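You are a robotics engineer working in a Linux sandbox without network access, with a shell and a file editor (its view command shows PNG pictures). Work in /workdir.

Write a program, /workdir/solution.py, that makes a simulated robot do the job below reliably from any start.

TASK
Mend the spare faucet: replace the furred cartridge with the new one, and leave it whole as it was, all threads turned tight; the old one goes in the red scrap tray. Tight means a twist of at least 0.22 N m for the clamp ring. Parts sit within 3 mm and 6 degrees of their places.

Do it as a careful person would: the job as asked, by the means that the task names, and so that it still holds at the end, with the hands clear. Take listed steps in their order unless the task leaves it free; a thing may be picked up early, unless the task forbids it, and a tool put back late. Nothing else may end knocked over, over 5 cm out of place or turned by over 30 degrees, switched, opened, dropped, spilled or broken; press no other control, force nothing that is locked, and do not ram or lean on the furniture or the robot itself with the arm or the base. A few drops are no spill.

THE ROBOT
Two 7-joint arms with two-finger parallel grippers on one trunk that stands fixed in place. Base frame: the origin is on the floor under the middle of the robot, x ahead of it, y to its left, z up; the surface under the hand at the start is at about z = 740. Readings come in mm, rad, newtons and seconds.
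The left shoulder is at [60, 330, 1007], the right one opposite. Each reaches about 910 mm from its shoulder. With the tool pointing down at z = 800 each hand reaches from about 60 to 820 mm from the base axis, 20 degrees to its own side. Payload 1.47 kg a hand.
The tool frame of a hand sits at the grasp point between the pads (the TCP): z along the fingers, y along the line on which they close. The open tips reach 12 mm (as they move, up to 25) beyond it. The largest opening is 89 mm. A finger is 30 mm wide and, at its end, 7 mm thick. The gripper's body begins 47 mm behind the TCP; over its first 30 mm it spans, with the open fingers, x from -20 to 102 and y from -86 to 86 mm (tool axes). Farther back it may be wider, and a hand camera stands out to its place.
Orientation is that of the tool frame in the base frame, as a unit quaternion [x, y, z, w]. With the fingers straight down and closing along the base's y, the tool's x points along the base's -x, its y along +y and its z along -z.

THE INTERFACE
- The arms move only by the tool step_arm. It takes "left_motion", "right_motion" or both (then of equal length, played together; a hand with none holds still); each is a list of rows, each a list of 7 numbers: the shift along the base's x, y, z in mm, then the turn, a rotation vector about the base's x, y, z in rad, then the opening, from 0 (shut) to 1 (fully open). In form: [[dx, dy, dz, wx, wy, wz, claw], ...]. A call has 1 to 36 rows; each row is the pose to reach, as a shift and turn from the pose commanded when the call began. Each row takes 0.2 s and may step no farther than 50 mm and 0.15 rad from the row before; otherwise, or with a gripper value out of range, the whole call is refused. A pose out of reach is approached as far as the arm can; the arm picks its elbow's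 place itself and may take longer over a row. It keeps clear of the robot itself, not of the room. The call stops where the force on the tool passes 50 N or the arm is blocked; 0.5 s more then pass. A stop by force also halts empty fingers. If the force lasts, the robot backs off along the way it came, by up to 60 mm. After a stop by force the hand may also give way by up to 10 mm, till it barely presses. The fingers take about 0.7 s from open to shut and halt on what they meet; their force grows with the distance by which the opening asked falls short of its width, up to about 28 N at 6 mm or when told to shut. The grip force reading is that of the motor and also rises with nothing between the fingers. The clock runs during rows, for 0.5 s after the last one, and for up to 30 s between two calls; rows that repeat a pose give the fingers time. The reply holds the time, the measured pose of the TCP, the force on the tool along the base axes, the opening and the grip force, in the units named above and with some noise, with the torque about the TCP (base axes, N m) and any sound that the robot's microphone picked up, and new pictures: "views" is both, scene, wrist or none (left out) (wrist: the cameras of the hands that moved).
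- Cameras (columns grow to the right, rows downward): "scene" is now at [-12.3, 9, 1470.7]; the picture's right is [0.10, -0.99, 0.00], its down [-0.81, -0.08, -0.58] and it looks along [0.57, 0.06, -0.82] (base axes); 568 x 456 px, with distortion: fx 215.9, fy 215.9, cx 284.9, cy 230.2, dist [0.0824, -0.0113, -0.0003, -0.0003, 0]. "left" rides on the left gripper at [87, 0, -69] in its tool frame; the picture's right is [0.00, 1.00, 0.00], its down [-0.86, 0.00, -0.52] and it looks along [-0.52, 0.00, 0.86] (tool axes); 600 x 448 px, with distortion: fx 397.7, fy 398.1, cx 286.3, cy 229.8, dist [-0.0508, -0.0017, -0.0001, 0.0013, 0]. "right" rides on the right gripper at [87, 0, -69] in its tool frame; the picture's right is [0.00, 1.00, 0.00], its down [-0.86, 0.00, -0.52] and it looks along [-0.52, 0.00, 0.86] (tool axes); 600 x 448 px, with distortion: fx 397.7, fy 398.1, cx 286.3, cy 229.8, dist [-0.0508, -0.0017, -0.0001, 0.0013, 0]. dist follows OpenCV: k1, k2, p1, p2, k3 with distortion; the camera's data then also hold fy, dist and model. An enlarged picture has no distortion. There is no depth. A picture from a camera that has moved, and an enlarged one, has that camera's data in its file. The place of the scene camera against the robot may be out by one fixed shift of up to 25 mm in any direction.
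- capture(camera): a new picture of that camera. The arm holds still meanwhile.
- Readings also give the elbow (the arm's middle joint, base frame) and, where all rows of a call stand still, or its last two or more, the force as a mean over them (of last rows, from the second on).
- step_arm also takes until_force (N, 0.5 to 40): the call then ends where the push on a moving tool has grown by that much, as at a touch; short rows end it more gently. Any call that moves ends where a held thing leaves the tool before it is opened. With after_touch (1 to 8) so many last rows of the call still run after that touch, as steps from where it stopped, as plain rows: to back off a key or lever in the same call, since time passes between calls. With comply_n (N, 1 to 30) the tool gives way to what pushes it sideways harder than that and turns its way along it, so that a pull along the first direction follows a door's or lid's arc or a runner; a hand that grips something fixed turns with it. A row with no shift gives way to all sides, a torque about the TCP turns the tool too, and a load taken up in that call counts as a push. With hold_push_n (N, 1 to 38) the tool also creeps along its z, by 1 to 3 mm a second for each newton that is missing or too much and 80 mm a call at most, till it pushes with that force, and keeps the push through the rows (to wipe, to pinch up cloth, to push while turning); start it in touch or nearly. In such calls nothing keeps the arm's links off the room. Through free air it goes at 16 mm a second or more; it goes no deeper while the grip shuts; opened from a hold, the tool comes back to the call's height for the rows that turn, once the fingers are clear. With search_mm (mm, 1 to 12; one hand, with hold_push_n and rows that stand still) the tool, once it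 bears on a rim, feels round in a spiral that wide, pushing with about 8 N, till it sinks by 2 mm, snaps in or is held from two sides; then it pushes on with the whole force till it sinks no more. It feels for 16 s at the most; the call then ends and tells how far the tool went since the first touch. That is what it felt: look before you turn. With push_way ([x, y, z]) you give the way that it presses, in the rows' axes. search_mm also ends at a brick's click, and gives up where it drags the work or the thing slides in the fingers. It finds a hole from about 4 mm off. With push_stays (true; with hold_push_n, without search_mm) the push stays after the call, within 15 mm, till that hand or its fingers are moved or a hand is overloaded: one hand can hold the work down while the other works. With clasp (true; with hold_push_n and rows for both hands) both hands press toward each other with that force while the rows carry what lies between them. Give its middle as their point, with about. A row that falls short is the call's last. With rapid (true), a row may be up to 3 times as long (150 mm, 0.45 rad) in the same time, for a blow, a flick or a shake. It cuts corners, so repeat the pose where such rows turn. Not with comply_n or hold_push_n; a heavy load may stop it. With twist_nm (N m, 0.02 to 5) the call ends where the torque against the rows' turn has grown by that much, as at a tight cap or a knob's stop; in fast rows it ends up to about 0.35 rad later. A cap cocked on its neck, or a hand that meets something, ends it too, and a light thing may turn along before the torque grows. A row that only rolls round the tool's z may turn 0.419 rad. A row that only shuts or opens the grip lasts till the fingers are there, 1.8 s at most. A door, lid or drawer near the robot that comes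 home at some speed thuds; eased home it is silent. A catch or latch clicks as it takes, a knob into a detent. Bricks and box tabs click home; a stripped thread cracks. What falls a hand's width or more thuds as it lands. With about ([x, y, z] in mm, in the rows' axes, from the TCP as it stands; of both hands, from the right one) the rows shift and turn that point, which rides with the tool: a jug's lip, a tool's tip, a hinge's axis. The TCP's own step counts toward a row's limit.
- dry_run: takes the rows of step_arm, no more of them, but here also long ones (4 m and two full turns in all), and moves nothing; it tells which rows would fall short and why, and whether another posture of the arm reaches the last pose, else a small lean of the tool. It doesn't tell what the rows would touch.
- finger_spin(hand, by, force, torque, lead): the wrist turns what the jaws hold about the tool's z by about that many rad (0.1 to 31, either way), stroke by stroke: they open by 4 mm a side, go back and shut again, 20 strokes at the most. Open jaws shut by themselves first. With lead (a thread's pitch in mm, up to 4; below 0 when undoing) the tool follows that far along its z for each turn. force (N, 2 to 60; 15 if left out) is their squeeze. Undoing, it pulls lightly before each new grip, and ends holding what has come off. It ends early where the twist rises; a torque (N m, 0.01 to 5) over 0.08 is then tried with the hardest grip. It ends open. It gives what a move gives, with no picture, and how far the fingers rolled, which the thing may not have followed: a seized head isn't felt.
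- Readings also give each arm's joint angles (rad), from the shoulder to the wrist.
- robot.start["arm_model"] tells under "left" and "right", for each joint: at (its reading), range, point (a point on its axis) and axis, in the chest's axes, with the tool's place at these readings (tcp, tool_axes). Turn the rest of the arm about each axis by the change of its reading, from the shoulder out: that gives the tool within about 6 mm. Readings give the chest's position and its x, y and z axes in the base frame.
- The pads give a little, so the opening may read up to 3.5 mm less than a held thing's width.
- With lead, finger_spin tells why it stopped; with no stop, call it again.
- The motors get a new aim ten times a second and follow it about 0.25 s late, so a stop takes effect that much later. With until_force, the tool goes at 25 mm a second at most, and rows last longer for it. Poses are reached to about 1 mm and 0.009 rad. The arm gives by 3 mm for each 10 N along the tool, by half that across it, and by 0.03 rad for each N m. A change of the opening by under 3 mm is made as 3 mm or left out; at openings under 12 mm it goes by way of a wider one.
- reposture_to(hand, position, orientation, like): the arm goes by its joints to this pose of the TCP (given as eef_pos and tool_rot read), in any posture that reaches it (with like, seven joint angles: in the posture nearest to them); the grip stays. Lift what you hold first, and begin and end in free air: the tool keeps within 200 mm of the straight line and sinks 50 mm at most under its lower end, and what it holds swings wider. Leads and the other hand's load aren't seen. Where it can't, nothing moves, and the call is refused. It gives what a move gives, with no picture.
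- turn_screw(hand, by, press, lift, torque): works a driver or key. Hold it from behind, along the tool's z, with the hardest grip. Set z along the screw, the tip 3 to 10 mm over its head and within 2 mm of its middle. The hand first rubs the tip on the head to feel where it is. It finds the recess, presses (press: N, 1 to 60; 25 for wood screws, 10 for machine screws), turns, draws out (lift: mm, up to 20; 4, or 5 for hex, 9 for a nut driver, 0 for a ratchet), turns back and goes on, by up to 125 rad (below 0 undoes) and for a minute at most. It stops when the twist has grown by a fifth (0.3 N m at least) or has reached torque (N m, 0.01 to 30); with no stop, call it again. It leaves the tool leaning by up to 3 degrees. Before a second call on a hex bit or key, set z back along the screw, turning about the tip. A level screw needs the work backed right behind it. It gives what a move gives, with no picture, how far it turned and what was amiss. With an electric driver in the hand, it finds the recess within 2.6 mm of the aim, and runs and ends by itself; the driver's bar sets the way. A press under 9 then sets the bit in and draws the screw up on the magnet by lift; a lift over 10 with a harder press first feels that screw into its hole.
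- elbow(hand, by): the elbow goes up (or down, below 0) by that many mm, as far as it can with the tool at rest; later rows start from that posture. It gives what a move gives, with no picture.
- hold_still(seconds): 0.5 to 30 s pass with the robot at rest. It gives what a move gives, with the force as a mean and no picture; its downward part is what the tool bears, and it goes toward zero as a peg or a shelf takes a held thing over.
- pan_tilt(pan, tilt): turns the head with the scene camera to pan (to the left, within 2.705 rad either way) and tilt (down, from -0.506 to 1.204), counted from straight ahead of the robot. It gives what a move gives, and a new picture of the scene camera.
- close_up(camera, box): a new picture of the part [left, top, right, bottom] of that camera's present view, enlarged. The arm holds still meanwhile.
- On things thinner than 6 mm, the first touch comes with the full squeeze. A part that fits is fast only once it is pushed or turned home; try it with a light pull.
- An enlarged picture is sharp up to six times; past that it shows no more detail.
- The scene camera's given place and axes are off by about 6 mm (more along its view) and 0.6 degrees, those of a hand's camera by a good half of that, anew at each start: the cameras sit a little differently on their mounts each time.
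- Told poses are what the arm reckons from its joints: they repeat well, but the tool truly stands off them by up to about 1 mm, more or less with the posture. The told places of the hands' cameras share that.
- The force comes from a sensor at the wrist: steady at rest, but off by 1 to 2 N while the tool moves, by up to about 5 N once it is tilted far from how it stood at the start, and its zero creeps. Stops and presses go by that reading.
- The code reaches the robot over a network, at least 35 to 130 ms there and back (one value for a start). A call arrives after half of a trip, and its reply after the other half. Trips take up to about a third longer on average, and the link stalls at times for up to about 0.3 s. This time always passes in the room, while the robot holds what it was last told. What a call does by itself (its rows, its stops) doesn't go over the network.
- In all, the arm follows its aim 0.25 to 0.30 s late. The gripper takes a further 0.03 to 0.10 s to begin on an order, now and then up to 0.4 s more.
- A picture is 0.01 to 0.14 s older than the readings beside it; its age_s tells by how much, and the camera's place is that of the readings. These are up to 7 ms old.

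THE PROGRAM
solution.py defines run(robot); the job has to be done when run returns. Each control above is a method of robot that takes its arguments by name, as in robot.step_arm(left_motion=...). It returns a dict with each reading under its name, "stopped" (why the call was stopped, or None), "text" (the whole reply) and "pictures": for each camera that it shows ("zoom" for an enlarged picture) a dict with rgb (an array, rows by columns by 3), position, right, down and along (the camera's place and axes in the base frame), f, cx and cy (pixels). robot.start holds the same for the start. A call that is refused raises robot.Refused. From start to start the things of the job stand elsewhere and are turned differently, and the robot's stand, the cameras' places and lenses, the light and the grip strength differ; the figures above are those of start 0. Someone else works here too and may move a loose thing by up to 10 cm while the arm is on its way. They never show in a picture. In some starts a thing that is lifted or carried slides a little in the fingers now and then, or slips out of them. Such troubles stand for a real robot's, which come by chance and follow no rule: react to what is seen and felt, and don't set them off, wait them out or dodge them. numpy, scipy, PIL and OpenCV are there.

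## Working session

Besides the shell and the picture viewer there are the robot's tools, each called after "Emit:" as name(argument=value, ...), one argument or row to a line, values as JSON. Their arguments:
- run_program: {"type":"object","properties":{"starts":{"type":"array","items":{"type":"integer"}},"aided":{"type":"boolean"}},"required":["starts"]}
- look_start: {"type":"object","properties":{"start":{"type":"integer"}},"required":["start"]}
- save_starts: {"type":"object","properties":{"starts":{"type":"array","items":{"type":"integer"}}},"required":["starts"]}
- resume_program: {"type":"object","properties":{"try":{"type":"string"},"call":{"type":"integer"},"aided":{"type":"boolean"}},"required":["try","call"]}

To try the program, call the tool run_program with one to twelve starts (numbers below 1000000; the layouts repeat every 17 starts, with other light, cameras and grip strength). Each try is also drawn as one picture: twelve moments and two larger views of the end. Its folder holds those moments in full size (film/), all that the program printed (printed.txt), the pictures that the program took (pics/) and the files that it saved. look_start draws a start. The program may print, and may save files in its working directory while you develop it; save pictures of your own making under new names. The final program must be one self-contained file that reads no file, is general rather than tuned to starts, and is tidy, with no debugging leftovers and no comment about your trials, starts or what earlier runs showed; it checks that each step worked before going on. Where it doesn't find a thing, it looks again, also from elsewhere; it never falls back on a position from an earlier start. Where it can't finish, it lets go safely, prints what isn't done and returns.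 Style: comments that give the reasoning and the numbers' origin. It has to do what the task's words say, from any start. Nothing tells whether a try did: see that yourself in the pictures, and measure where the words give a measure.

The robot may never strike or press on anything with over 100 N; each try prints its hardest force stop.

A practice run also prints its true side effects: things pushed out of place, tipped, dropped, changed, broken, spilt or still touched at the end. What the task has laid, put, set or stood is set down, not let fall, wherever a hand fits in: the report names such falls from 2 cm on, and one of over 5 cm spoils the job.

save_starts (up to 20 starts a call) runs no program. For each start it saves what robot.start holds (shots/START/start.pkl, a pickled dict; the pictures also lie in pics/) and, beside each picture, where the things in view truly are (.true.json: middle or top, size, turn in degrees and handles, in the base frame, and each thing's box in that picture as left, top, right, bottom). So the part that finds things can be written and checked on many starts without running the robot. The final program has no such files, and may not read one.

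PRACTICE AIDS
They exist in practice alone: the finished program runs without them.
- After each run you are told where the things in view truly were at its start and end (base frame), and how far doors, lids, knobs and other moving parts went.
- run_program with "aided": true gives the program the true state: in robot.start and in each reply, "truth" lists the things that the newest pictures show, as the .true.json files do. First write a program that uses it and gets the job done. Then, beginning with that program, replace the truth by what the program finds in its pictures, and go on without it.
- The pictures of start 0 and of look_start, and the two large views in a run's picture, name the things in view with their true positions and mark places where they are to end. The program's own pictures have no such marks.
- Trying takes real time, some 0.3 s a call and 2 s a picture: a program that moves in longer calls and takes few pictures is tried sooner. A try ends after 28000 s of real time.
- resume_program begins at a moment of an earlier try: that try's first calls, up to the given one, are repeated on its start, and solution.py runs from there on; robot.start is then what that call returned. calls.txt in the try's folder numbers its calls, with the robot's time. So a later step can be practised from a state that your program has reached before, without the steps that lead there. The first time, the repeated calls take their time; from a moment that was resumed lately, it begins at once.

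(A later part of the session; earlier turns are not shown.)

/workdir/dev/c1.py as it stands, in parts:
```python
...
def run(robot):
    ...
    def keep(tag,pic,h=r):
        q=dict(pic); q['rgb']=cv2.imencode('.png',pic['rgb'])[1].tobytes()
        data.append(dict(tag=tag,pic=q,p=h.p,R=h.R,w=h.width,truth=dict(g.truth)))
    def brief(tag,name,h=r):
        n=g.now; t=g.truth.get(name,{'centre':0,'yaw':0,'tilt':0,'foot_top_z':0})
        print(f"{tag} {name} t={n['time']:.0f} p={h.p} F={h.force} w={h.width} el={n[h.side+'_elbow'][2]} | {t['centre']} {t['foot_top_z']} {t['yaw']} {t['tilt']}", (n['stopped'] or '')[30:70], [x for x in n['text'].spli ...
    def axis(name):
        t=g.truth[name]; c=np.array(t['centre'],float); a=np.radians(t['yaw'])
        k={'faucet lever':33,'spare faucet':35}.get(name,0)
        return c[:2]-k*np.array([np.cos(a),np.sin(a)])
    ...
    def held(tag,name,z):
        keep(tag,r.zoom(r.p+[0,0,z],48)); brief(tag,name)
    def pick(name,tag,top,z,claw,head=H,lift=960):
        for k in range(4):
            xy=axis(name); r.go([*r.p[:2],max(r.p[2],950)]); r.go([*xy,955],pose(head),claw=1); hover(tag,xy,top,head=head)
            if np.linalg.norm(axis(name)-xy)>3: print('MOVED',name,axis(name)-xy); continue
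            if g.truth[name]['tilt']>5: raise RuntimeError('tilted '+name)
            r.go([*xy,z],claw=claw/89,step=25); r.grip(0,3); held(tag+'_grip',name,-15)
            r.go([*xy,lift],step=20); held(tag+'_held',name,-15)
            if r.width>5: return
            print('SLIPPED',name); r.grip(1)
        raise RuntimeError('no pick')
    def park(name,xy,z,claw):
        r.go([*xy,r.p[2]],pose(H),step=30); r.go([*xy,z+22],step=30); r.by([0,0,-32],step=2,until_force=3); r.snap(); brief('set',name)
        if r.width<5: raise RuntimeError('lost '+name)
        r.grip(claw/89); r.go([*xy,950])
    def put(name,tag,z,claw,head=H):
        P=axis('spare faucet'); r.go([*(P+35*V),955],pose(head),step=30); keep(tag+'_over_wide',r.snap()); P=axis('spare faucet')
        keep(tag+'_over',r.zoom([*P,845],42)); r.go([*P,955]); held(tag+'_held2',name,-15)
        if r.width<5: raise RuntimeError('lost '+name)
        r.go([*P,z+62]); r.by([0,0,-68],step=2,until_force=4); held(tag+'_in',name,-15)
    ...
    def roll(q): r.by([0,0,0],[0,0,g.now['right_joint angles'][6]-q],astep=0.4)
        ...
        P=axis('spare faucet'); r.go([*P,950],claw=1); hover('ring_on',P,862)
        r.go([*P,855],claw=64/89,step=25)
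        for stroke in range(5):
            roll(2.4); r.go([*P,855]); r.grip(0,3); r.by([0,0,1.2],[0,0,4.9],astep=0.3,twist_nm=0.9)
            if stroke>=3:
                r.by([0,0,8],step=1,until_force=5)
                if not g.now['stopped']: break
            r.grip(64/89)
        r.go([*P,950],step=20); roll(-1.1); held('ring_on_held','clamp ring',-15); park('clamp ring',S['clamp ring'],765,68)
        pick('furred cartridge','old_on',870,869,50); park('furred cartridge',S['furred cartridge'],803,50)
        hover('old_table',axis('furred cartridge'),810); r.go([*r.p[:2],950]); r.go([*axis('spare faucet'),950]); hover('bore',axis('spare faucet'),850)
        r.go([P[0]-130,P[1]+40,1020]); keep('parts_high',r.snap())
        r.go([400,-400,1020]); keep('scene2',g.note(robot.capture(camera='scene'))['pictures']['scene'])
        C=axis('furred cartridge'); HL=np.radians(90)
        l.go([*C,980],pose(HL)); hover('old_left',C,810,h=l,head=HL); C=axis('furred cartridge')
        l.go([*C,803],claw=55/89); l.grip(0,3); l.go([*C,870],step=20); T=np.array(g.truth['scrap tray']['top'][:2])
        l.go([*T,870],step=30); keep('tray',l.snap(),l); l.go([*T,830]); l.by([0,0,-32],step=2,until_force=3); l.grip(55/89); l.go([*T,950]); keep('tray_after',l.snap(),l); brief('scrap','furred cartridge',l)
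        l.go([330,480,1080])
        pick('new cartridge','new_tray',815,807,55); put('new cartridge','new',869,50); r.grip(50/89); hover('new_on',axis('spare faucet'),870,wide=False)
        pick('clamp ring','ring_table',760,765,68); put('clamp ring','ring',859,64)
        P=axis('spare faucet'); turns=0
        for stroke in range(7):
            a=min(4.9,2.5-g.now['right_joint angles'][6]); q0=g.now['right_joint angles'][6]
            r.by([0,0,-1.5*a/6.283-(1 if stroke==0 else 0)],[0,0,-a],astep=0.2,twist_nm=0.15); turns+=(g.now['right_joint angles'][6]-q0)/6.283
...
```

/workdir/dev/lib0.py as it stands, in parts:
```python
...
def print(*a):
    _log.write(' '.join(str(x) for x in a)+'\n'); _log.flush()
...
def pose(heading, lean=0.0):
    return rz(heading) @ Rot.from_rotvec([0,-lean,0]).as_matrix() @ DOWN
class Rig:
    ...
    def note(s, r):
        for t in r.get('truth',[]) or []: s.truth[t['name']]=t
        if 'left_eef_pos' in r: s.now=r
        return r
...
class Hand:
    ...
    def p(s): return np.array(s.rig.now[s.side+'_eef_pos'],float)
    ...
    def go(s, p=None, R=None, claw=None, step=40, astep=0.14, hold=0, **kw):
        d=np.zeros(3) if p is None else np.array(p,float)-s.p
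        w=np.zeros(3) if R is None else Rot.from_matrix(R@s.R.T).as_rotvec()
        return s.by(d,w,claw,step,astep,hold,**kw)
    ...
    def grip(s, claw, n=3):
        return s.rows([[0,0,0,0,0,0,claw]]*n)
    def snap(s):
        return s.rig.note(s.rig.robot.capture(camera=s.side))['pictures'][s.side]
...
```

```bash
for d in $(ls -d /workdir/runs/* | tail -3); do echo $d; grep -E "EXC|MOVED|SLIP|turns|_in |press|tips|scrap|^end|^set" $d/log.txt | cut -c1-200 | sed 's/  */ /g; s/\.0,/,/g'; done
```

```text
/workdir/runs/017_start1
set faucet lever t=43 p=[373.3 18.3 767.1] F=[-0.2 -0.1 0.2] w=37.5 el=1262.7 | [373, -14, 754.0] [740, 768.0] -91.0 0 : the force on the tool changed by as mu 
set dome cover t=62 p=[383.5 112.9 763.8] F=[-0.6 -0.1 0.2] w=54.0 el=1223.9 | [384, 114, 756.0] [740, 771.0] -65.0 0 : the force on the tool changed by as mu 
set clamp ring t=123 p=[463. 177.7 763.3] F=[-0.3 0. 0. ] w=46.8 el=1156.0 | [463, 178, 751.0] [742, 759.0] -110.0 0 : the force on the tool changed by as mu 
set furred cartridge t=142 p=[373.1 198.7 802.9] F=[-0.5 0.1 0. ] w=24.9 el=1201.8 | [373, 200, 779.0] [740, 818.0] -65.0 0 : the force on the tool changed by as mu 
scrap furred cartridge t=173 p=[522.4 364.4 949.9] F=[ 0.1 -0.1 -0.4] w=54.9 el=1300.1 | [524, 364, 783.0] [744, 822.0] -65.0 0 
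new_in new cartridge t=198 p=[523. 27.9 869.4] F=[-0.6 -0.5 0.3] w=24.9 el=1230.1 | [523, 28, 845.0] [806, 884.0] -128.0 0 : the force on the tool changed by as mu 
ring_in clamp ring t=221 p=[523.1 27.8 859. ] F=[-1.2 0. 0.3] w=46.5 el=1228.1 | [523, 27, 842.0] [834, 850.0] -110.0 0 : the force on the tool changed by as mu 
turns 2.792296673563584 tz [-0.09, 0, 0.14, 0.48, 0.28, 0.56]
dome_in dome cover t=302 p=[523.1 27. 854.5] F=[-1.3 -2.6 0.9] w=54.0 el=1225.1 | [523, 28, 845.0] [829, 860.0] -66.0 0 : the force on the tool changed by as mu 
tips dome cover t=310 p=[523.6 28. 884.9] F=[-0.7 -0.3 0.6] w=30.3 el=1233.9 | [523, 28, 845.0] [829, 860.0] -66.0 0 : the force on the tool changed by as mu 
press 26 dome cover t=312 p=[524.7 27.7 883. ] F=[-7.6 -5.2 25.1] w=32.4 el=1232.9 | [523, 27, 844.0] [828, 859.0] -67.0 0 ['heard: snap']
lever_in faucet lever t=336 p=[522.8 28. 891.1] F=[ 0.3 -0.4 0.6] w=37.5 el=1236.1 | [537, -2, 879.0] [865, 893.0] -65.0 0 : the force on the tool changed by as mu 
tips faucet lever t=344 p=[523.1 28.1 917.4] F=[-0.8 -0.3 0.4] w=0.0 el=1242.1 | [538, -2, 879.0] [865, 893.0] -64.0 0 : the force on the tool changed by as mu 
press 26 faucet lever t=346 p=[523. 28.4 916.2] F=[-12.2 -7.5 25.7] w=0.0 el=1242.1 | [537, -2, 878.0] [864, 892.0] -64.0 0 ['heard: snap']
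end faucet lever t=351 p=[523.1 27.7 951.9] F=[-0.7 -0.3 -0.1] w=88.8 el=1245.9 | [537, -2, 878.0] [864, 892.0] -64.0 0 
/workdir/runs/017_start13
SLIPPED faucet lever
EXC RuntimeError('tilted faucet lever')
/workdir/runs/017_start15
set faucet lever t=42 p=[355.4 -62. 767.2] F=[-0.1 0. 0. ] w=37.6 el=1285.1 | [355, -95, 754.0] [740, 768.0] -90.0 0 : the force on the tool changed by as mu 
set dome cover t=60 p=[365.7 33.3 764.6] F=[-0.1 -0.3 0.5] w=54.4 el=1258.1 | [366, 33, 756.0] [740, 771.0] -88.0 0 : the force on the tool changed by as mu 
set clamp ring t=121 p=[445.8 98.1 763.4] F=[-0.2 0. 0.5] w=46.8 el=1208.0 | [446, 99, 750.0] [742, 758.0] -128.0 0 : the force on the tool changed by as mu 
set furred cartridge t=140 p=[356.2 118.3 802.7] F=[0.2 0.1 0.1] w=24.8 el=1246.9 | [356, 118, 779.0] [740, 818.0] -89.0 0 : the force on the tool changed by as mu 
scrap furred cartridge t=171 p=[452.5 262.9 950.4] F=[ 0. -0.3 0. ] w=54.7 el=1304.0 | [453, 263, 783.0] [744, 822.0] -89.0 0 
new_in new cartridge t=194 p=[504.6 -51.3 869.5] F=[0.2 0.1 0.1] w=24.8 el=1257.0 | [505, -52, 845.0] [806, 884.0] -72.0 0 : the force on the tool changed by as mu 
ring_in clamp ring t=217 p=[505.2 -51.1 859.9] F=[-0.2 0.1 0.1] w=46.8 el=1255.1 | [505, -52, 842.0] [834, 850.0] -129.0 0 : the force on the tool changed by as mu 
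turns 2.7536208817443892 tz [0.08, -0.08, -0.06, 0.3, 0.4, 0.53]
dome_in dome cover t=299 p=[504.9 -51.2 855.3] F=[ 0. -0.1 0.7] w=54.4 el=1252.0 | [505, -52, 845.0] [829, 861.0] -89.0 1 : the force on the tool changed by as mu 
tips dome cover t=307 p=[505.1 -52. 884.9] F=[0. 0.2 0.4] w=31.3 el=1261.0 | [505, -52, 845.0] [829, 860.0] -89.0 0 the force on the tool changed by as muc 
press 26 dome cover t=310 p=[507.2 -51.7 882.8] F=[-6.6 -3.2 25.4] w=32.8 el=1259.1 | [505, -52, 844.0] [828, 859.0] -89.0 0 ['heard: snap']
lever_in faucet lever t=333 p=[505.5 -52.1 891.6] F=[-0.7 1.2 0.2] w=37.6 el=1260.9 | [506, -85, 879.0] [865, 893.0] -89.0 0 : the force on the tool changed by as mu 
tips faucet lever t=341 p=[506.2 -52. 917.4] F=[0.1 0.5 0.6] w=0.0 el=1266.9 | [506, -85, 879.0] [865, 893.0] -89.0 0 : the force on the tool changed by as mu 
press 26 faucet lever t=343 p=[506.2 -51.6 916.2] F=[-11.1 -5.1 25.8] w=0.0 el=1267.0 | [506, -85, 878.0] [864, 892.0] -89.0 0 ['heard: snap']
end faucet lever t=347 p=[506. -52. 952.5] F=[ 0. 0.2 -0.2] w=88.4 el=1274.0 | [506, -85, 878.0] [864, 892.0] -89.0 0 
```

```bash
cd /workdir; cat runs/017_start13/log.txt | cut -c1-220 | sed 's/  */ /g'; tail -16 runs/017_start13/calls.txt | head -9 | tr '\n' ';'; cat > dev/data.py <<'EOF'
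import pickle, cv2, numpy as np
def load(run):
    D=pickle.load(open(f'/workdir/runs/{run}/data.pkl','rb'))
    for d in D: d['pic']['rgb']=cv2.imdecode(np.frombuffer(d['pic']['rgb'],np.uint8),1)
    return D
def sheet(items,out='/workdir/dev/m.png',cols=4,scale=0.66):
    g=[]
    for name,rgb in items:
        c=np.zeros((448,600,3),np.uint8); s=min(600/rgb.shape[1],448/rgb.shape[0],1); i=cv2.resize(rgb,None,fx=s,fy=s,interpolation=cv2.INTER_AREA)[:448,:600,::-1]; c[:i.shape[0],:i.shape[1]]=i
        c=cv2.resize(c,None,fx=scale,fy=scale,interpolation=cv2.INTER_AREA)
        cv2.putText(c,name,(3,13),0,0.45,(0,255,255),1); g.append(c)
    while len(g)%cols: g.append(g[0]*0)
    cv2.imwrite(out,np.vstack([np.hstack(g[k:k+cols]) for k in range(0,len(g),cols)]))
EOF
cd dev; python3 - <<'EOF'
from data import *
D=load('017_start13'); print([(d['truth']['faucet lever']['centre'],d['truth']['faucet lever']['tilt']) for d in D[-5:]])
D=load('017_start15'); print([d['tag'] for d in D])
want='lever_on lever_on_held dome_on ring_on old_on bore new_tray new_held2 new_over ring_table ring_held2 ring_in dome_table dome_held2 dome_in lever_over parts_high high old_left tray'.split()
sheet([(w,[d for d in D if d['tag']==w][0]['pic']['rgb']) for w in want],cols=5,scale=0.62)
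EOF
```

```text
lever_on_grip faucet lever t=33 p=[676.4 -82.7 891.1] F=[0.1 0. 0.1] w=37.7 el=1168.9 | [677.0, -115.0, 878.0] [864.0, 892.0] -89.0 0 
lever_on_held faucet lever t=35 p=[676. -81.7 959.5] F=[0.2 0. 0. ] w=0.0 el=1175.8 | [616.0, 140.0, 757.0] [741.0, 773.0] 74.0 175 the held thing left the tool; the comma ['heard: pop, thud']
SLIPPED faucet lever
EXC RuntimeError('tilted faucet lever')
25 30.2 s step_arm;26 30.3 s capture;27 30.4 s close_up;28 31.6 s step_arm;29 33.2 s step_arm;30 33.3 s close_up;31 34.8 s step_arm;32 34.9 s close_up;33 36.8 s step_arm;[([677.0, -115.0, 878.0], 0), ([616.0, 140.0, 757.0], 175), ([617.0, 142.0, 754.0], 180), ([617.0, 142.0, 754.0], 180), ([617.0, 142.0, 754.0], 180)]
['scene', 'high', 'cal', 'cal', 'cal', 'cal', 'cal', 'cal', 'cal', 'cal', 'lever_on_wide', 'lever_on', 'lever_on_grip', 'lever_on_held', 'dome_on_wide', 'dome_on', 'dome_on_grip', 'dome_on_held', 'ring_on_wide', 'ring_on', 'ring_on_held', 'old_on_wide', 'old_on', 'old_on_grip', 'old_on_held', 'old_table_wide', 'old_table', 'bore_wide', 'bore', 'parts_high', 'scene2', 'old_left_wide', 'old_left', 'tray', 'tray_after', 'new_tray_wide', 'new_tray', 'new_tray_grip', 'new_tray_held', 'new_over_wide', 'new_over', 'new_held2', 'new_in', 'new_on', 'ring_table_wide', 'ring_table', 'ring_table_grip', 'ring_table_held', 'ring_over_wide', 'ring_over', 'ring_held2', 'ring_in', 'ring_new', 'dome_table_wide', 'dome_table', 'dome_table_grip', 'dome_table_held', 'dome_over_wide', 'dome_over', 'dome_held2', 'dome_in', 'dome_new', 'lever_table_wide', 'lever_table', 'lever_table_grip', 'lever_table_held', 'lever_over_wide', 'lever_over', 'lever_held2', 'lever_in', 'lever_new_wide', 'lever_new']
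```

View /workdir/dev/m.png

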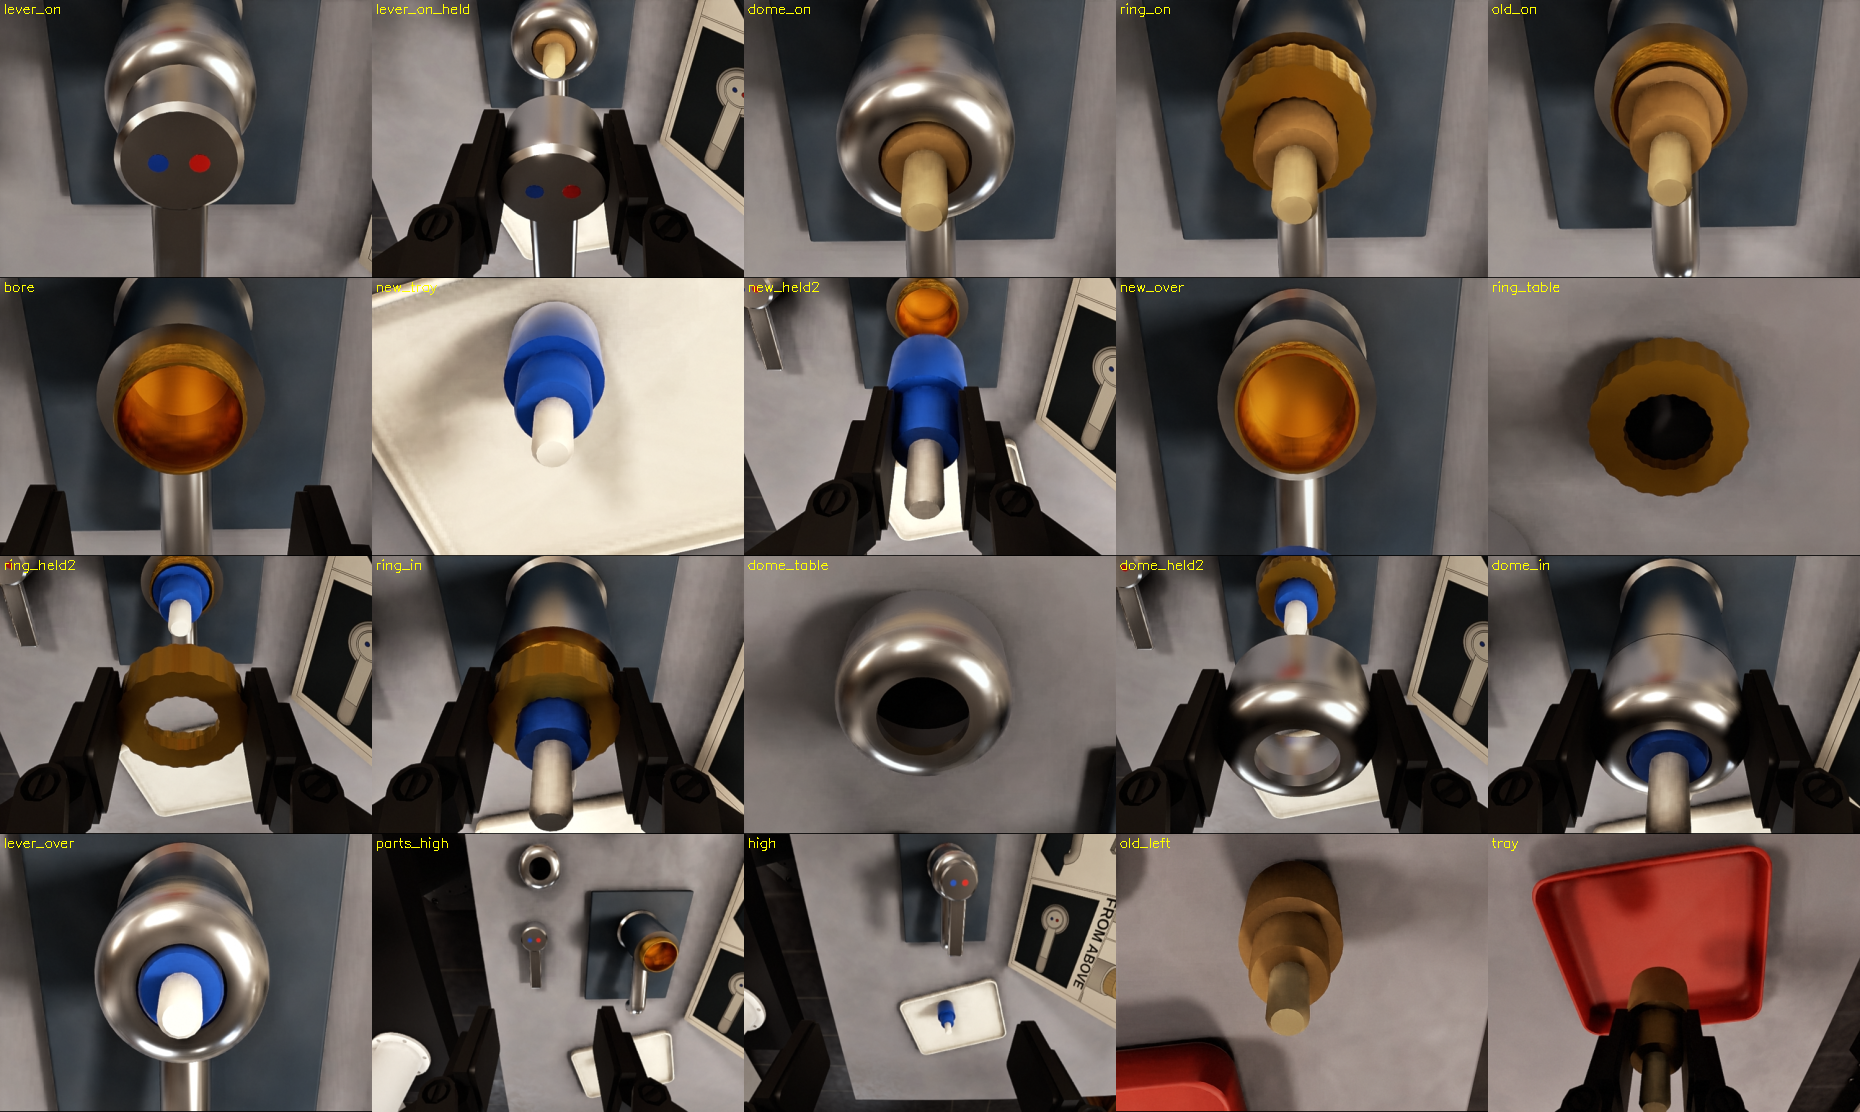

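```bash
cd /workdir; python3 - <<'EOF'
s=open('dev/c1.py').read()
s=s.replace("""            r.go([*xy,lift],step=20); held(tag+'_held',name,-15)
            if r.width>5: return
            print('SLIPPED',name); r.grip(1)""","""            r.go([*xy,lift],step=6); st=g.now['stopped']; held(tag+'_held',name,-15); inhand(name,z-(g.truth[name].get('z0',0)))
            if r.width>5: return
            print('SLIPPED',name,'from z',z,'at',r.p,st); g.note(robot.hold_still(seconds=1)); r.go([*r.p[:2],1000],claw=1); keep('slipped',r.snap()); brief('LANDED',name)""")
s=s.replace("    def park(","""    def inhand(name,z=0):
        t=g.truth[name]; print('INHAND',name,np.array([*axis(name),t['foot_top_z'][0]])-r.p,t['tilt'])
    def park(""")
s=s.replace("r.go([*xy,r.p[2]],pose(H),step=30); r.go([*xy,z+22],step=30);","r.go([*xy,r.p[2]],pose(H),step=20); print('carry',g.now['stopped']); r.go([*xy,z+22],step=20); print('carry',g.now['stopped']);")
s=s.replace("r.go([*(P+35*V),955],pose(head),step=30);","r.go([*(P+35*V),955],pose(head),step=20); print('carry',g.now['stopped']);")
s=s.replace("held(tag+'_held2',name,-15)","held(tag+'_held2',name,-15); inhand(name)")
s=s.replace("r.go([*P,950],step=20); roll(-1.1); held('ring_on_held','clamp ring',-15)","r.go([*P,950],step=6); print('carry',g.now['stopped']); roll(-1.1); held('ring_on_held','clamp ring',-15); inhand('clamp ring')")
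s=s.replace("l.go([*C,870],step=20);","l.go([*C,870],step=6); print('carry',g.now['stopped']);")
open('dev/c1.py','w').write(s)
EOF
cat dev/lib0.py dev/c1.py > solution.py
```

```text
(no output)
```

Emit:
run_program(
  starts=[13,0,2,5,6,8,9,10],
  aided=true,
)

```text
start 13: the program ran to its end; ended at 404 s after 256 calls; force stops 0; side effects: none; picture: runs/018_start13/film.png
truly, at the start (base frame, mm): spare faucet middle [677.0, -117.0, 790.0], turned -89.0 degrees; new cartridge middle [567.0, -294.0, 783.0], turned -87.0 degrees; dome cover middle [677.0, -82.0, 844.0], turned -89.0 degrees; faucet lever middle [677.0, -115.0, 878.0], turned -89.0 degrees; scrap tray top [682.0, 264.0, 744.0], turned -90.0 degrees
truly, at the end (base frame, mm): spare faucet middle [677.0, -117.0, 790.0], turned -89.0 degrees; dome cover middle [676.0, -82.0, 844.0], turned -94.0 degrees; faucet lever middle [677.0, -115.0, 878.0], turned -89.0 degrees; furred cartridge middle [681.0, 265.0, 783.0], turned -89.0 degrees; scrap tray top [682.0, 264.0, 744.0], turned -90.0 degrees; faucet leaflet middle [952.0, -41.0, 873.0], turned -98.0 degrees; white parts tray middle [579.0, -333.0, 747.0], turned -87.0 degrees; red scrap tray middle [682.0, 264.0, 755.0], turned -90.0 degrees

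start 0: the program ran to its end; ended at 404 s after 262 calls; force stops 0; side effects: none; picture: runs/018_start0/film.png
truly, at the start (base frame, mm): spare faucet middle [504.0, -70.0, 790.0], turned -104.0 degrees; new cartridge middle [416.0, -246.0, 783.0], turned -85.0 degrees; dome cover middle [513.0, -36.0, 844.0], turned -104.0 degrees; faucet lever middle [504.0, -68.0, 878.0], turned -104.0 degrees; scrap tray top [521.0, 313.0, 744.0], turned -81.0 degrees; red scrap tray middle [521.0, 313.0, 755.0], turned -81.0 degrees; white parts tray middle [429.0, -285.0, 747.0], turned -85.0 degrees; faucet leaflet middle [777.0, 7.0, 873.0], turned -81.0 degrees
truly, at the end (base frame, mm): spare faucet middle [504.0, -70.0, 790.0], turned -104.0 degrees; dome cover middle [513.0, -36.0, 844.0], turned -106.0 degrees; faucet lever middle [505.0, -68.0, 878.0], turned -103.0 degrees; furred cartridge middle [521.0, 314.0, 783.0], turned -102.0 degrees; scrap tray top [521.0, 313.0, 744.0], turned -81.0 degrees; faucet leaflet middle [777.0, 7.0, 873.0], turned -81.0 degrees; white parts tray middle [429.0, -285.0, 747.0], turned -85.0 degrees; red scrap tray middle [521.0, 313.0, 755.0], turned -81.0 degrees

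start 2: the program ran to its end; ended at 401 s after 270 calls; force stops 0; side effects: none; picture: runs/018_start2/film.png
truly, at the start (base frame, mm): spare faucet middle [630.0, -94.0, 790.0], turned -91.0 degrees; new cartridge middle [593.0, -342.0, 783.0], turned -105.0 degrees; dome cover middle [631.0, -59.0, 844.0], turned -91.0 degrees; faucet lever middle [630.0, -92.0, 878.0], turned -91.0 degrees; scrap tray top [681.0, 249.0, 744.0], turned -90.0 degrees
truly, at the end (base frame, mm): spare faucet middle [630.0, -94.0, 790.0], turned -91.0 degrees; dome cover middle [631.0, -59.0, 844.0], turned -91.0 degrees; faucet lever middle [634.0, -92.0, 878.0], turned -84.0 degrees; furred cartridge middle [682.0, 249.0, 783.0], turned -91.0 degrees; scrap tray top [681.0, 249.0, 744.0], turned -90.0 degrees; faucet leaflet middle [941.0, -3.0, 873.0], turned -97.0 degrees; red scrap tray middle [681.0, 249.0, 755.0], turned -90.0 degrees; white parts tray middle [592.0, -383.0, 747.0], turned -105.0 degrees

start 5: the program ran to its end; ended at 384 s after 262 calls; force stops 0; side effects: none; picture: runs/018_start5/film.png
truly, at the start (base frame, mm): spare faucet middle [552.0, -102.0, 790.0], turned -93.0 degrees; new cartridge middle [493.0, -357.0, 783.0], turned -78.0 degrees; dome cover middle [554.0, -67.0, 844.0], turned -93.0 degrees; faucet lever middle [553.0, -100.0, 878.0], turned -93.0 degrees; scrap tray top [506.0, 246.0, 744.0], turned -89.0 degrees; red scrap tray middle [506.0, 246.0, 755.0], turned -89.0 degrees
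truly, at the end (base frame, mm): spare faucet middle [552.0, -102.0, 790.0], turned -93.0 degrees; dome cover middle [554.0, -67.0, 844.0], turned -93.0 degrees; faucet lever middle [551.0, -100.0, 878.0], turned -96.0 degrees; furred cartridge middle [506.0, 246.0, 783.0], turned -94.0 degrees; scrap tray top [506.0, 246.0, 744.0], turned -89.0 degrees; faucet leaflet middle [817.0, -6.0, 873.0], turned -78.0 degrees; red scrap tray middle [506.0, 246.0, 755.0], turned -89.0 degrees; white parts tray middle [511.0, -394.0, 747.0], turned -78.0 degrees

start 6: the program ran to its end; ended at 341 s after 220 calls; force stops 0; side effects: none; picture: runs/018_start6/film.png
truly, at the start (base frame, mm): spare faucet middle [637.0, -112.0, 790.0], turned -94.0 degrees; new cartridge middle [677.0, -338.0, 783.0], turned -90.0 degrees; dome cover middle [640.0, -77.0, 844.0], turned -94.0 degrees; faucet lever middle [637.0, -110.0, 878.0], turned -94.0 degrees; scrap tray top [682.0, 249.0, 744.0], turned -100.0 degrees
truly, at the end (base frame, mm): spare faucet middle [637.0, -112.0, 790.0], turned -94.0 degrees; new cartridge middle [639.0, -76.0, 845.0], turned -97.0 degrees; clamp ring middle [639.0, -77.0, 838.0], turned -145.0 degrees; dome cover middle [503.0, -30.0, 755.0], turned -31.0 degrees; faucet lever middle [489.0, -118.0, 754.0], turned -89.0 degrees; furred cartridge middle [682.0, 249.0, 783.0], turned -98.0 degrees; scrap tray top [682.0, 249.0, 744.0], turned -100.0 degrees; red scrap tray middle [682.0, 249.0, 755.0], turned -100.0 degrees

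start 8: the program ran to its end; ended at 49 s after 38 calls; force stops 1, the hardest at 50 N; side effects: none; picture: runs/018_start8/film.png
truly, at the start (base frame, mm): spare faucet middle [535.0, 3.0, 790.0], turned -77.0 degrees; new cartridge middle [512.0, -253.0, 783.0], turned -64.0 degrees; dome cover middle [527.0, 37.0, 844.0], turned -77.0 degrees; faucet lever middle [535.0, 5.0, 878.0], turned -77.0 degrees; scrap tray top [535.0, 356.0, 744.0], turned -93.0 degrees; white parts tray middle [538.0, -284.0, 747.0], turned -64.0 degrees
truly, at the end (base frame, mm): spare faucet middle [535.0, 3.0, 790.0], turned -77.0 degrees; new cartridge middle [512.0, -253.0, 783.0], turned -64.0 degrees; clamp ring middle [527.0, 37.0, 838.0], turned -77.0 degrees; dome cover middle [527.0, 37.0, 844.0], turned -77.0 degrees; faucet lever middle [361.0, 5.0, 754.0], turned -88.0 degrees; furred cartridge middle [527.0, 37.0, 845.0], turned -77.0 degrees; scrap tray top [535.0, 356.0, 744.0], turned -93.0 degrees; red scrap tray middle [535.0, 356.0, 755.0], turned -93.0 degrees; white parts tray middle [538.0, -284.0, 747.0], turned -64.0 degrees

start 9: the program ran to its end; ended at 403 s after 259 calls; force stops 0; side effects: none; picture: runs/018_start9/film.png
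truly, at the start (base frame, mm): spare faucet middle [662.0, -97.0, 790.0], turned -89.0 degrees; new cartridge middle [689.0, -342.0, 783.0], turned -93.0 degrees; dome cover middle [662.0, -62.0, 844.0], turned -89.0 degrees; faucet lever middle [662.0, -95.0, 878.0], turned -89.0 degrees; scrap tray top [630.0, 257.0, 744.0], turned -84.0 degrees; red scrap tray middle [630.0, 257.0, 755.0], turned -84.0 degrees
truly, at the end (base frame, mm): spare faucet middle [662.0, -97.0, 790.0], turned -89.0 degrees; dome cover middle [662.0, -62.0, 844.0], turned -90.0 degrees; faucet lever middle [659.0, -95.0, 878.0], turned -94.0 degrees; furred cartridge middle [631.0, 258.0, 783.0], turned -89.0 degrees; scrap tray top [630.0, 257.0, 744.0], turned -84.0 degrees; faucet leaflet middle [957.0, -74.0, 873.0], turned -86.0 degrees; red scrap tray middle [630.0, 257.0, 755.0], turned -84.0 degrees; white parts tray middle [697.0, -383.0, 747.0], turned -93.0 degrees

start 10: the program ran to its end; ended at 385 s after 258 calls; force stops 0; side effects: none; picture: runs/018_start10/film.png
truly, at the start (base frame, mm): spare faucet middle [527.0, -178.0, 790.0], turned -104.0 degrees; new cartridge middle [418.0, -369.0, 783.0], turned -98.0 degrees; dome cover middle [536.0, -144.0, 844.0], turned -104.0 degrees; faucet lever middle [527.0, -176.0, 878.0], turned -104.0 degrees; scrap tray top [532.0, 210.0, 744.0], turned -107.0 degrees; red scrap tray middle [532.0, 210.0, 755.0], turned -107.0 degrees; white parts tray middle [423.0, -410.0, 747.0], turned -98.0 degrees
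truly, at the end (base frame, mm): spare faucet middle [527.0, -178.0, 790.0], turned -104.0 degrees; dome cover middle [536.0, -144.0, 844.0], turned -105.0 degrees; faucet lever middle [528.0, -176.0, 878.0], turned -104.0 degrees; furred cartridge middle [533.0, 211.0, 783.0], turned -104.0 degrees; scrap tray top [532.0, 210.0, 744.0], turned -107.0 degrees; faucet leaflet middle [820.0, -150.0, 873.0], turned -106.0 degrees; white parts tray middle [423.0, -410.0, 747.0], turned -98.0 degrees; red scrap tray middle [532.0, 210.0, 755.0], turned -107.0 degrees
```

```bash
for d in $(ls -d /workdir/runs/018*); do echo $d; grep -E "EXC|MOVED|SLIP|LANDED|turns|carry s|^end" $d/log.txt | cut -c1-200 | sed 's/  */ /g; s/\.0,/,/g'; grep INHAND $d/log.txt | sed 's/INHAND //; s/  */ /g; s/faucet //; s/ cover//; s/clamp //; s/ cartridge//' | tr '\n' ';'; echo; grep -c snap $d/log.txt; done
```

```text
/workdir/runs/018_start0
turns 2.824287760623906 tz [0.09, 0.11, 0.13, 0.11, 0.17, 0.3, 0.23, 0.55, 0.49]
end faucet lever t=403 p=[512. -36. 952.2] F=[-0.3 0.9 -1.2] w=88.9 el=1278.0 | [505, -68, 878.0] [864, 892.0] -103.0 0 
lever [ -0.12 0.72 -27.4 ] 0;dome [ 0.3 0.1 -24.7] 0;ring [ 0.1 0.8 -21.9] 0;furred [ -0.2 0.1 -63.8] 1;new [ 0.2 0.3 -62.8] 0;new [ -0.5 0.1 -62.8] 0;ring [ -0.1 -1.2 -23.7] 0;ring [ 0.4 -1.1 -24.8] 0;dome [ 0.2 1. -23.4] 0;dome [ 0.3 0.6 -24.3] 1;lever [ 0.08 -0.41 -27. ] 0;lever [ 0.58 -0.88 -27.8 ] 0;
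2
/workdir/runs/018_start10
turns 2.7491644119051406 tz [-0.12, -0.06, 0.34, 0.56, 0.62]
end faucet lever t=384 p=[ 535.2 -143.7 951.8] F=[-0.2 0. -0.5] w=88.8 el=1284.1 | [528, -176, 878.0] [864, 892.0] -104.0 0 
lever [ 0.08 0.62 -26.3 ] 0;dome [ 0.8 0.3 -24.2] 0;ring [ 0.7 0.5 -22.1] 0;furred [ -0.1 0.8 -63.2] 0;new [ -0.1 -0.8 -62.9] 0;new [ -0.1 -1.2 -62.7] 1;ring [ -0.5 0.8 -24.2] 0;ring [ 0.4 0.6 -24.5] 0;dome [ 0.2 -0.5 -24.7] 0;dome [ -0.7 -0.2 -24.9] 0;lever [ 0.2 -0.2 -27.2] 0;lever [ -0.02 -0.88 -27.5 ] 0;
2
/workdir/runs/018_start13
turns 2.855801368772879 tz [0.24, 0.55, 0.59]
end faucet lever t=404 p=[676.5 -81.6 951.7] F=[-0.1 0. 0.3] w=88.8 el=1181.0 | [677, -115, 878.0] [864, 892.0] -89.0 0 
lever [ -0.18 -0.81 -27. ] 0;dome [ -0.2 -0.2 -23.4] 0;ring [ 1. -0.4 -22.9] 0;furred [ -0.3 -0.4 -62.8] 0;new [ -0.1 0.2 -63.4] 0;new [ -0.4 1.9 -63.3] 0;ring [ 0.1 0.4 -25. ] 0;ring [ -0.3 -0.1 -25.6] 0;dome [ -0.1 0.5 -24.8] 0;dome [ 0.2 1.2 -25.3] 0;lever [ -0.3 -0.9 -27.5] 0;lever [ -0.28 -0.41 -27.2 ] 0;
2
/workdir/runs/018_start2
turns 3.3913735476683105 tz [0.44, 0.47]
MOVED faucet lever [21.13 56.82]
MOVED faucet lever [2.43 5.93]
end faucet lever t=401 p=[630.9 -58.8 952. ] F=[-0.2 0. -0.4] w=88.7 el=1217.0 | [634, -92, 878.0] [864, 892.0] -84.0 0 
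lever [ -0.82 -1.11 -26.6 ] 0;dome [ -0.7 -0.2 -23.5] 0;ring [ -0.1 0.1 -22.1] 0;furred [ -0.9 0.1 -63.8] 0;new [ -0.2 0.1 -62.4] 0;new [ -0.8 0. -62.4] 0;ring [ -0.3 0.2 -26.1] 0;ring [ -0.7 1.1 -26.1] 1;dome [ -0.9 -0.8 -24.7] 0;dome [ -0.7 0.1 -24.4] 0;lever [ -0.49 -0.62 -25.9 ] 0;lever [ -0.65 -0.48 -26. ] 0;
2
/workdir/runs/018_start5
turns 2.7765398694890973 tz [0, 0.16, 0.15, 0.13, 0.2, 0.2, 0.21, 0.48, 0.66]
end faucet lever t=383 p=[553.8 -67.1 951.8] F=[ 0.1 -0.1 0.4] w=88.8 el=1263.1 | [551, -100, 878.0] [864, 892.0] -96.0 0 
lever [ -0.07 -0.35 -27.5 ] 0;dome [ -0.1 -0.5 -23.9] 0;ring [ -0.3 1. -22.2] 0;furred [ -0.2 0.5 -62.9] 0;new [ -0.4 0.2 -63.3] 0;new [ -0.2 0. -63. ] 0;ring [ -0.7 -0.4 -25.4] 0;ring [ -0.5 0.4 -25.1] 0;dome [ -0.7 -0.3 -24.7] 0;dome [ -0.4 0.5 -25.3] 1;lever [ 0. 1.4 -33.8] 5;lever [ -0.6 2.72 -34.3 ] 5;
2
/workdir/runs/018_start6
turns 2.8281075919146903 tz [0.31, 0.36, 0.55, 0.46]
SLIPPED dome cover from z 765 at [498.9 9.2 948.7] stopped in row 32 (right hand): the held thing left the tool; the commanded pose is now the measured one
LANDED dome cover t=336 p=[499.1 9.5 998.8] F=[0. 0.1 0. ] w=88.8 el=1272.8 | [503, -30, 755.0] [740, 771.0] -31.0 180 
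EXC RuntimeError('tilted dome cover')
lever [ 0.1 1.42 -33. ] 4;dome [ 0.5 0.7 -24.9] 0;ring [ 0.3 0.3 -21.7] 0;furred [ 0.3 -0.6 -63.3] 0;new [ 0.3 1.1 -62.8] 0;new [ -1.2 2.7 -64.1] 1;ring [ -0.1 -0.4 -25. ] 0;ring [ -0.2 0.8 -24.3] 0;dome [ 4.1 -38.2 -207.7] 178;
0
/workdir/runs/018_start8
carry stopped in row 9 (right hand): the force on the tool passed its limit at 50 N (the readings are from after the stop); the commanded pose is now the measured one
EXC RuntimeError('lost faucet lever')
lever [ -0.92 -0.25 -27.4 ] 0;
0
/workdir/runs/018_start9
turns 2.8898615311157085 tz [0.04, 0.08, 0.16, 0.47, 0.34, 0.65]
end faucet lever t=403 p=[661.4 -62.5 951.4] F=[-0.5 0.3 -0.4] w=88.9 el=1181.1 | [659, -95, 878.0] [864, 892.0] -94.0 0 
lever [ 0.52 0.39 -28.4 ] 0;dome [ 0.8 0.1 -21.2] 0;ring [ 0.1 -1.2 -21.9] 0;furred [ 0.8 1. -62.7] 0;new [ -0.2 -0.2 -63.3] 0;new [ 0.5 -0.9 -63.6] 0;ring [ 0.4 -0.5 -25.2] 0;ring [ 0. -0.2 -25.4] 0;dome [ -0.2 -0.8 -25.1] 0;dome [ 0.1 -0.4 -25.6] 1;lever [ 0. -2. -28.2] 0;lever [ 0.55 -2.02 -27.8 ] 1;
2
```

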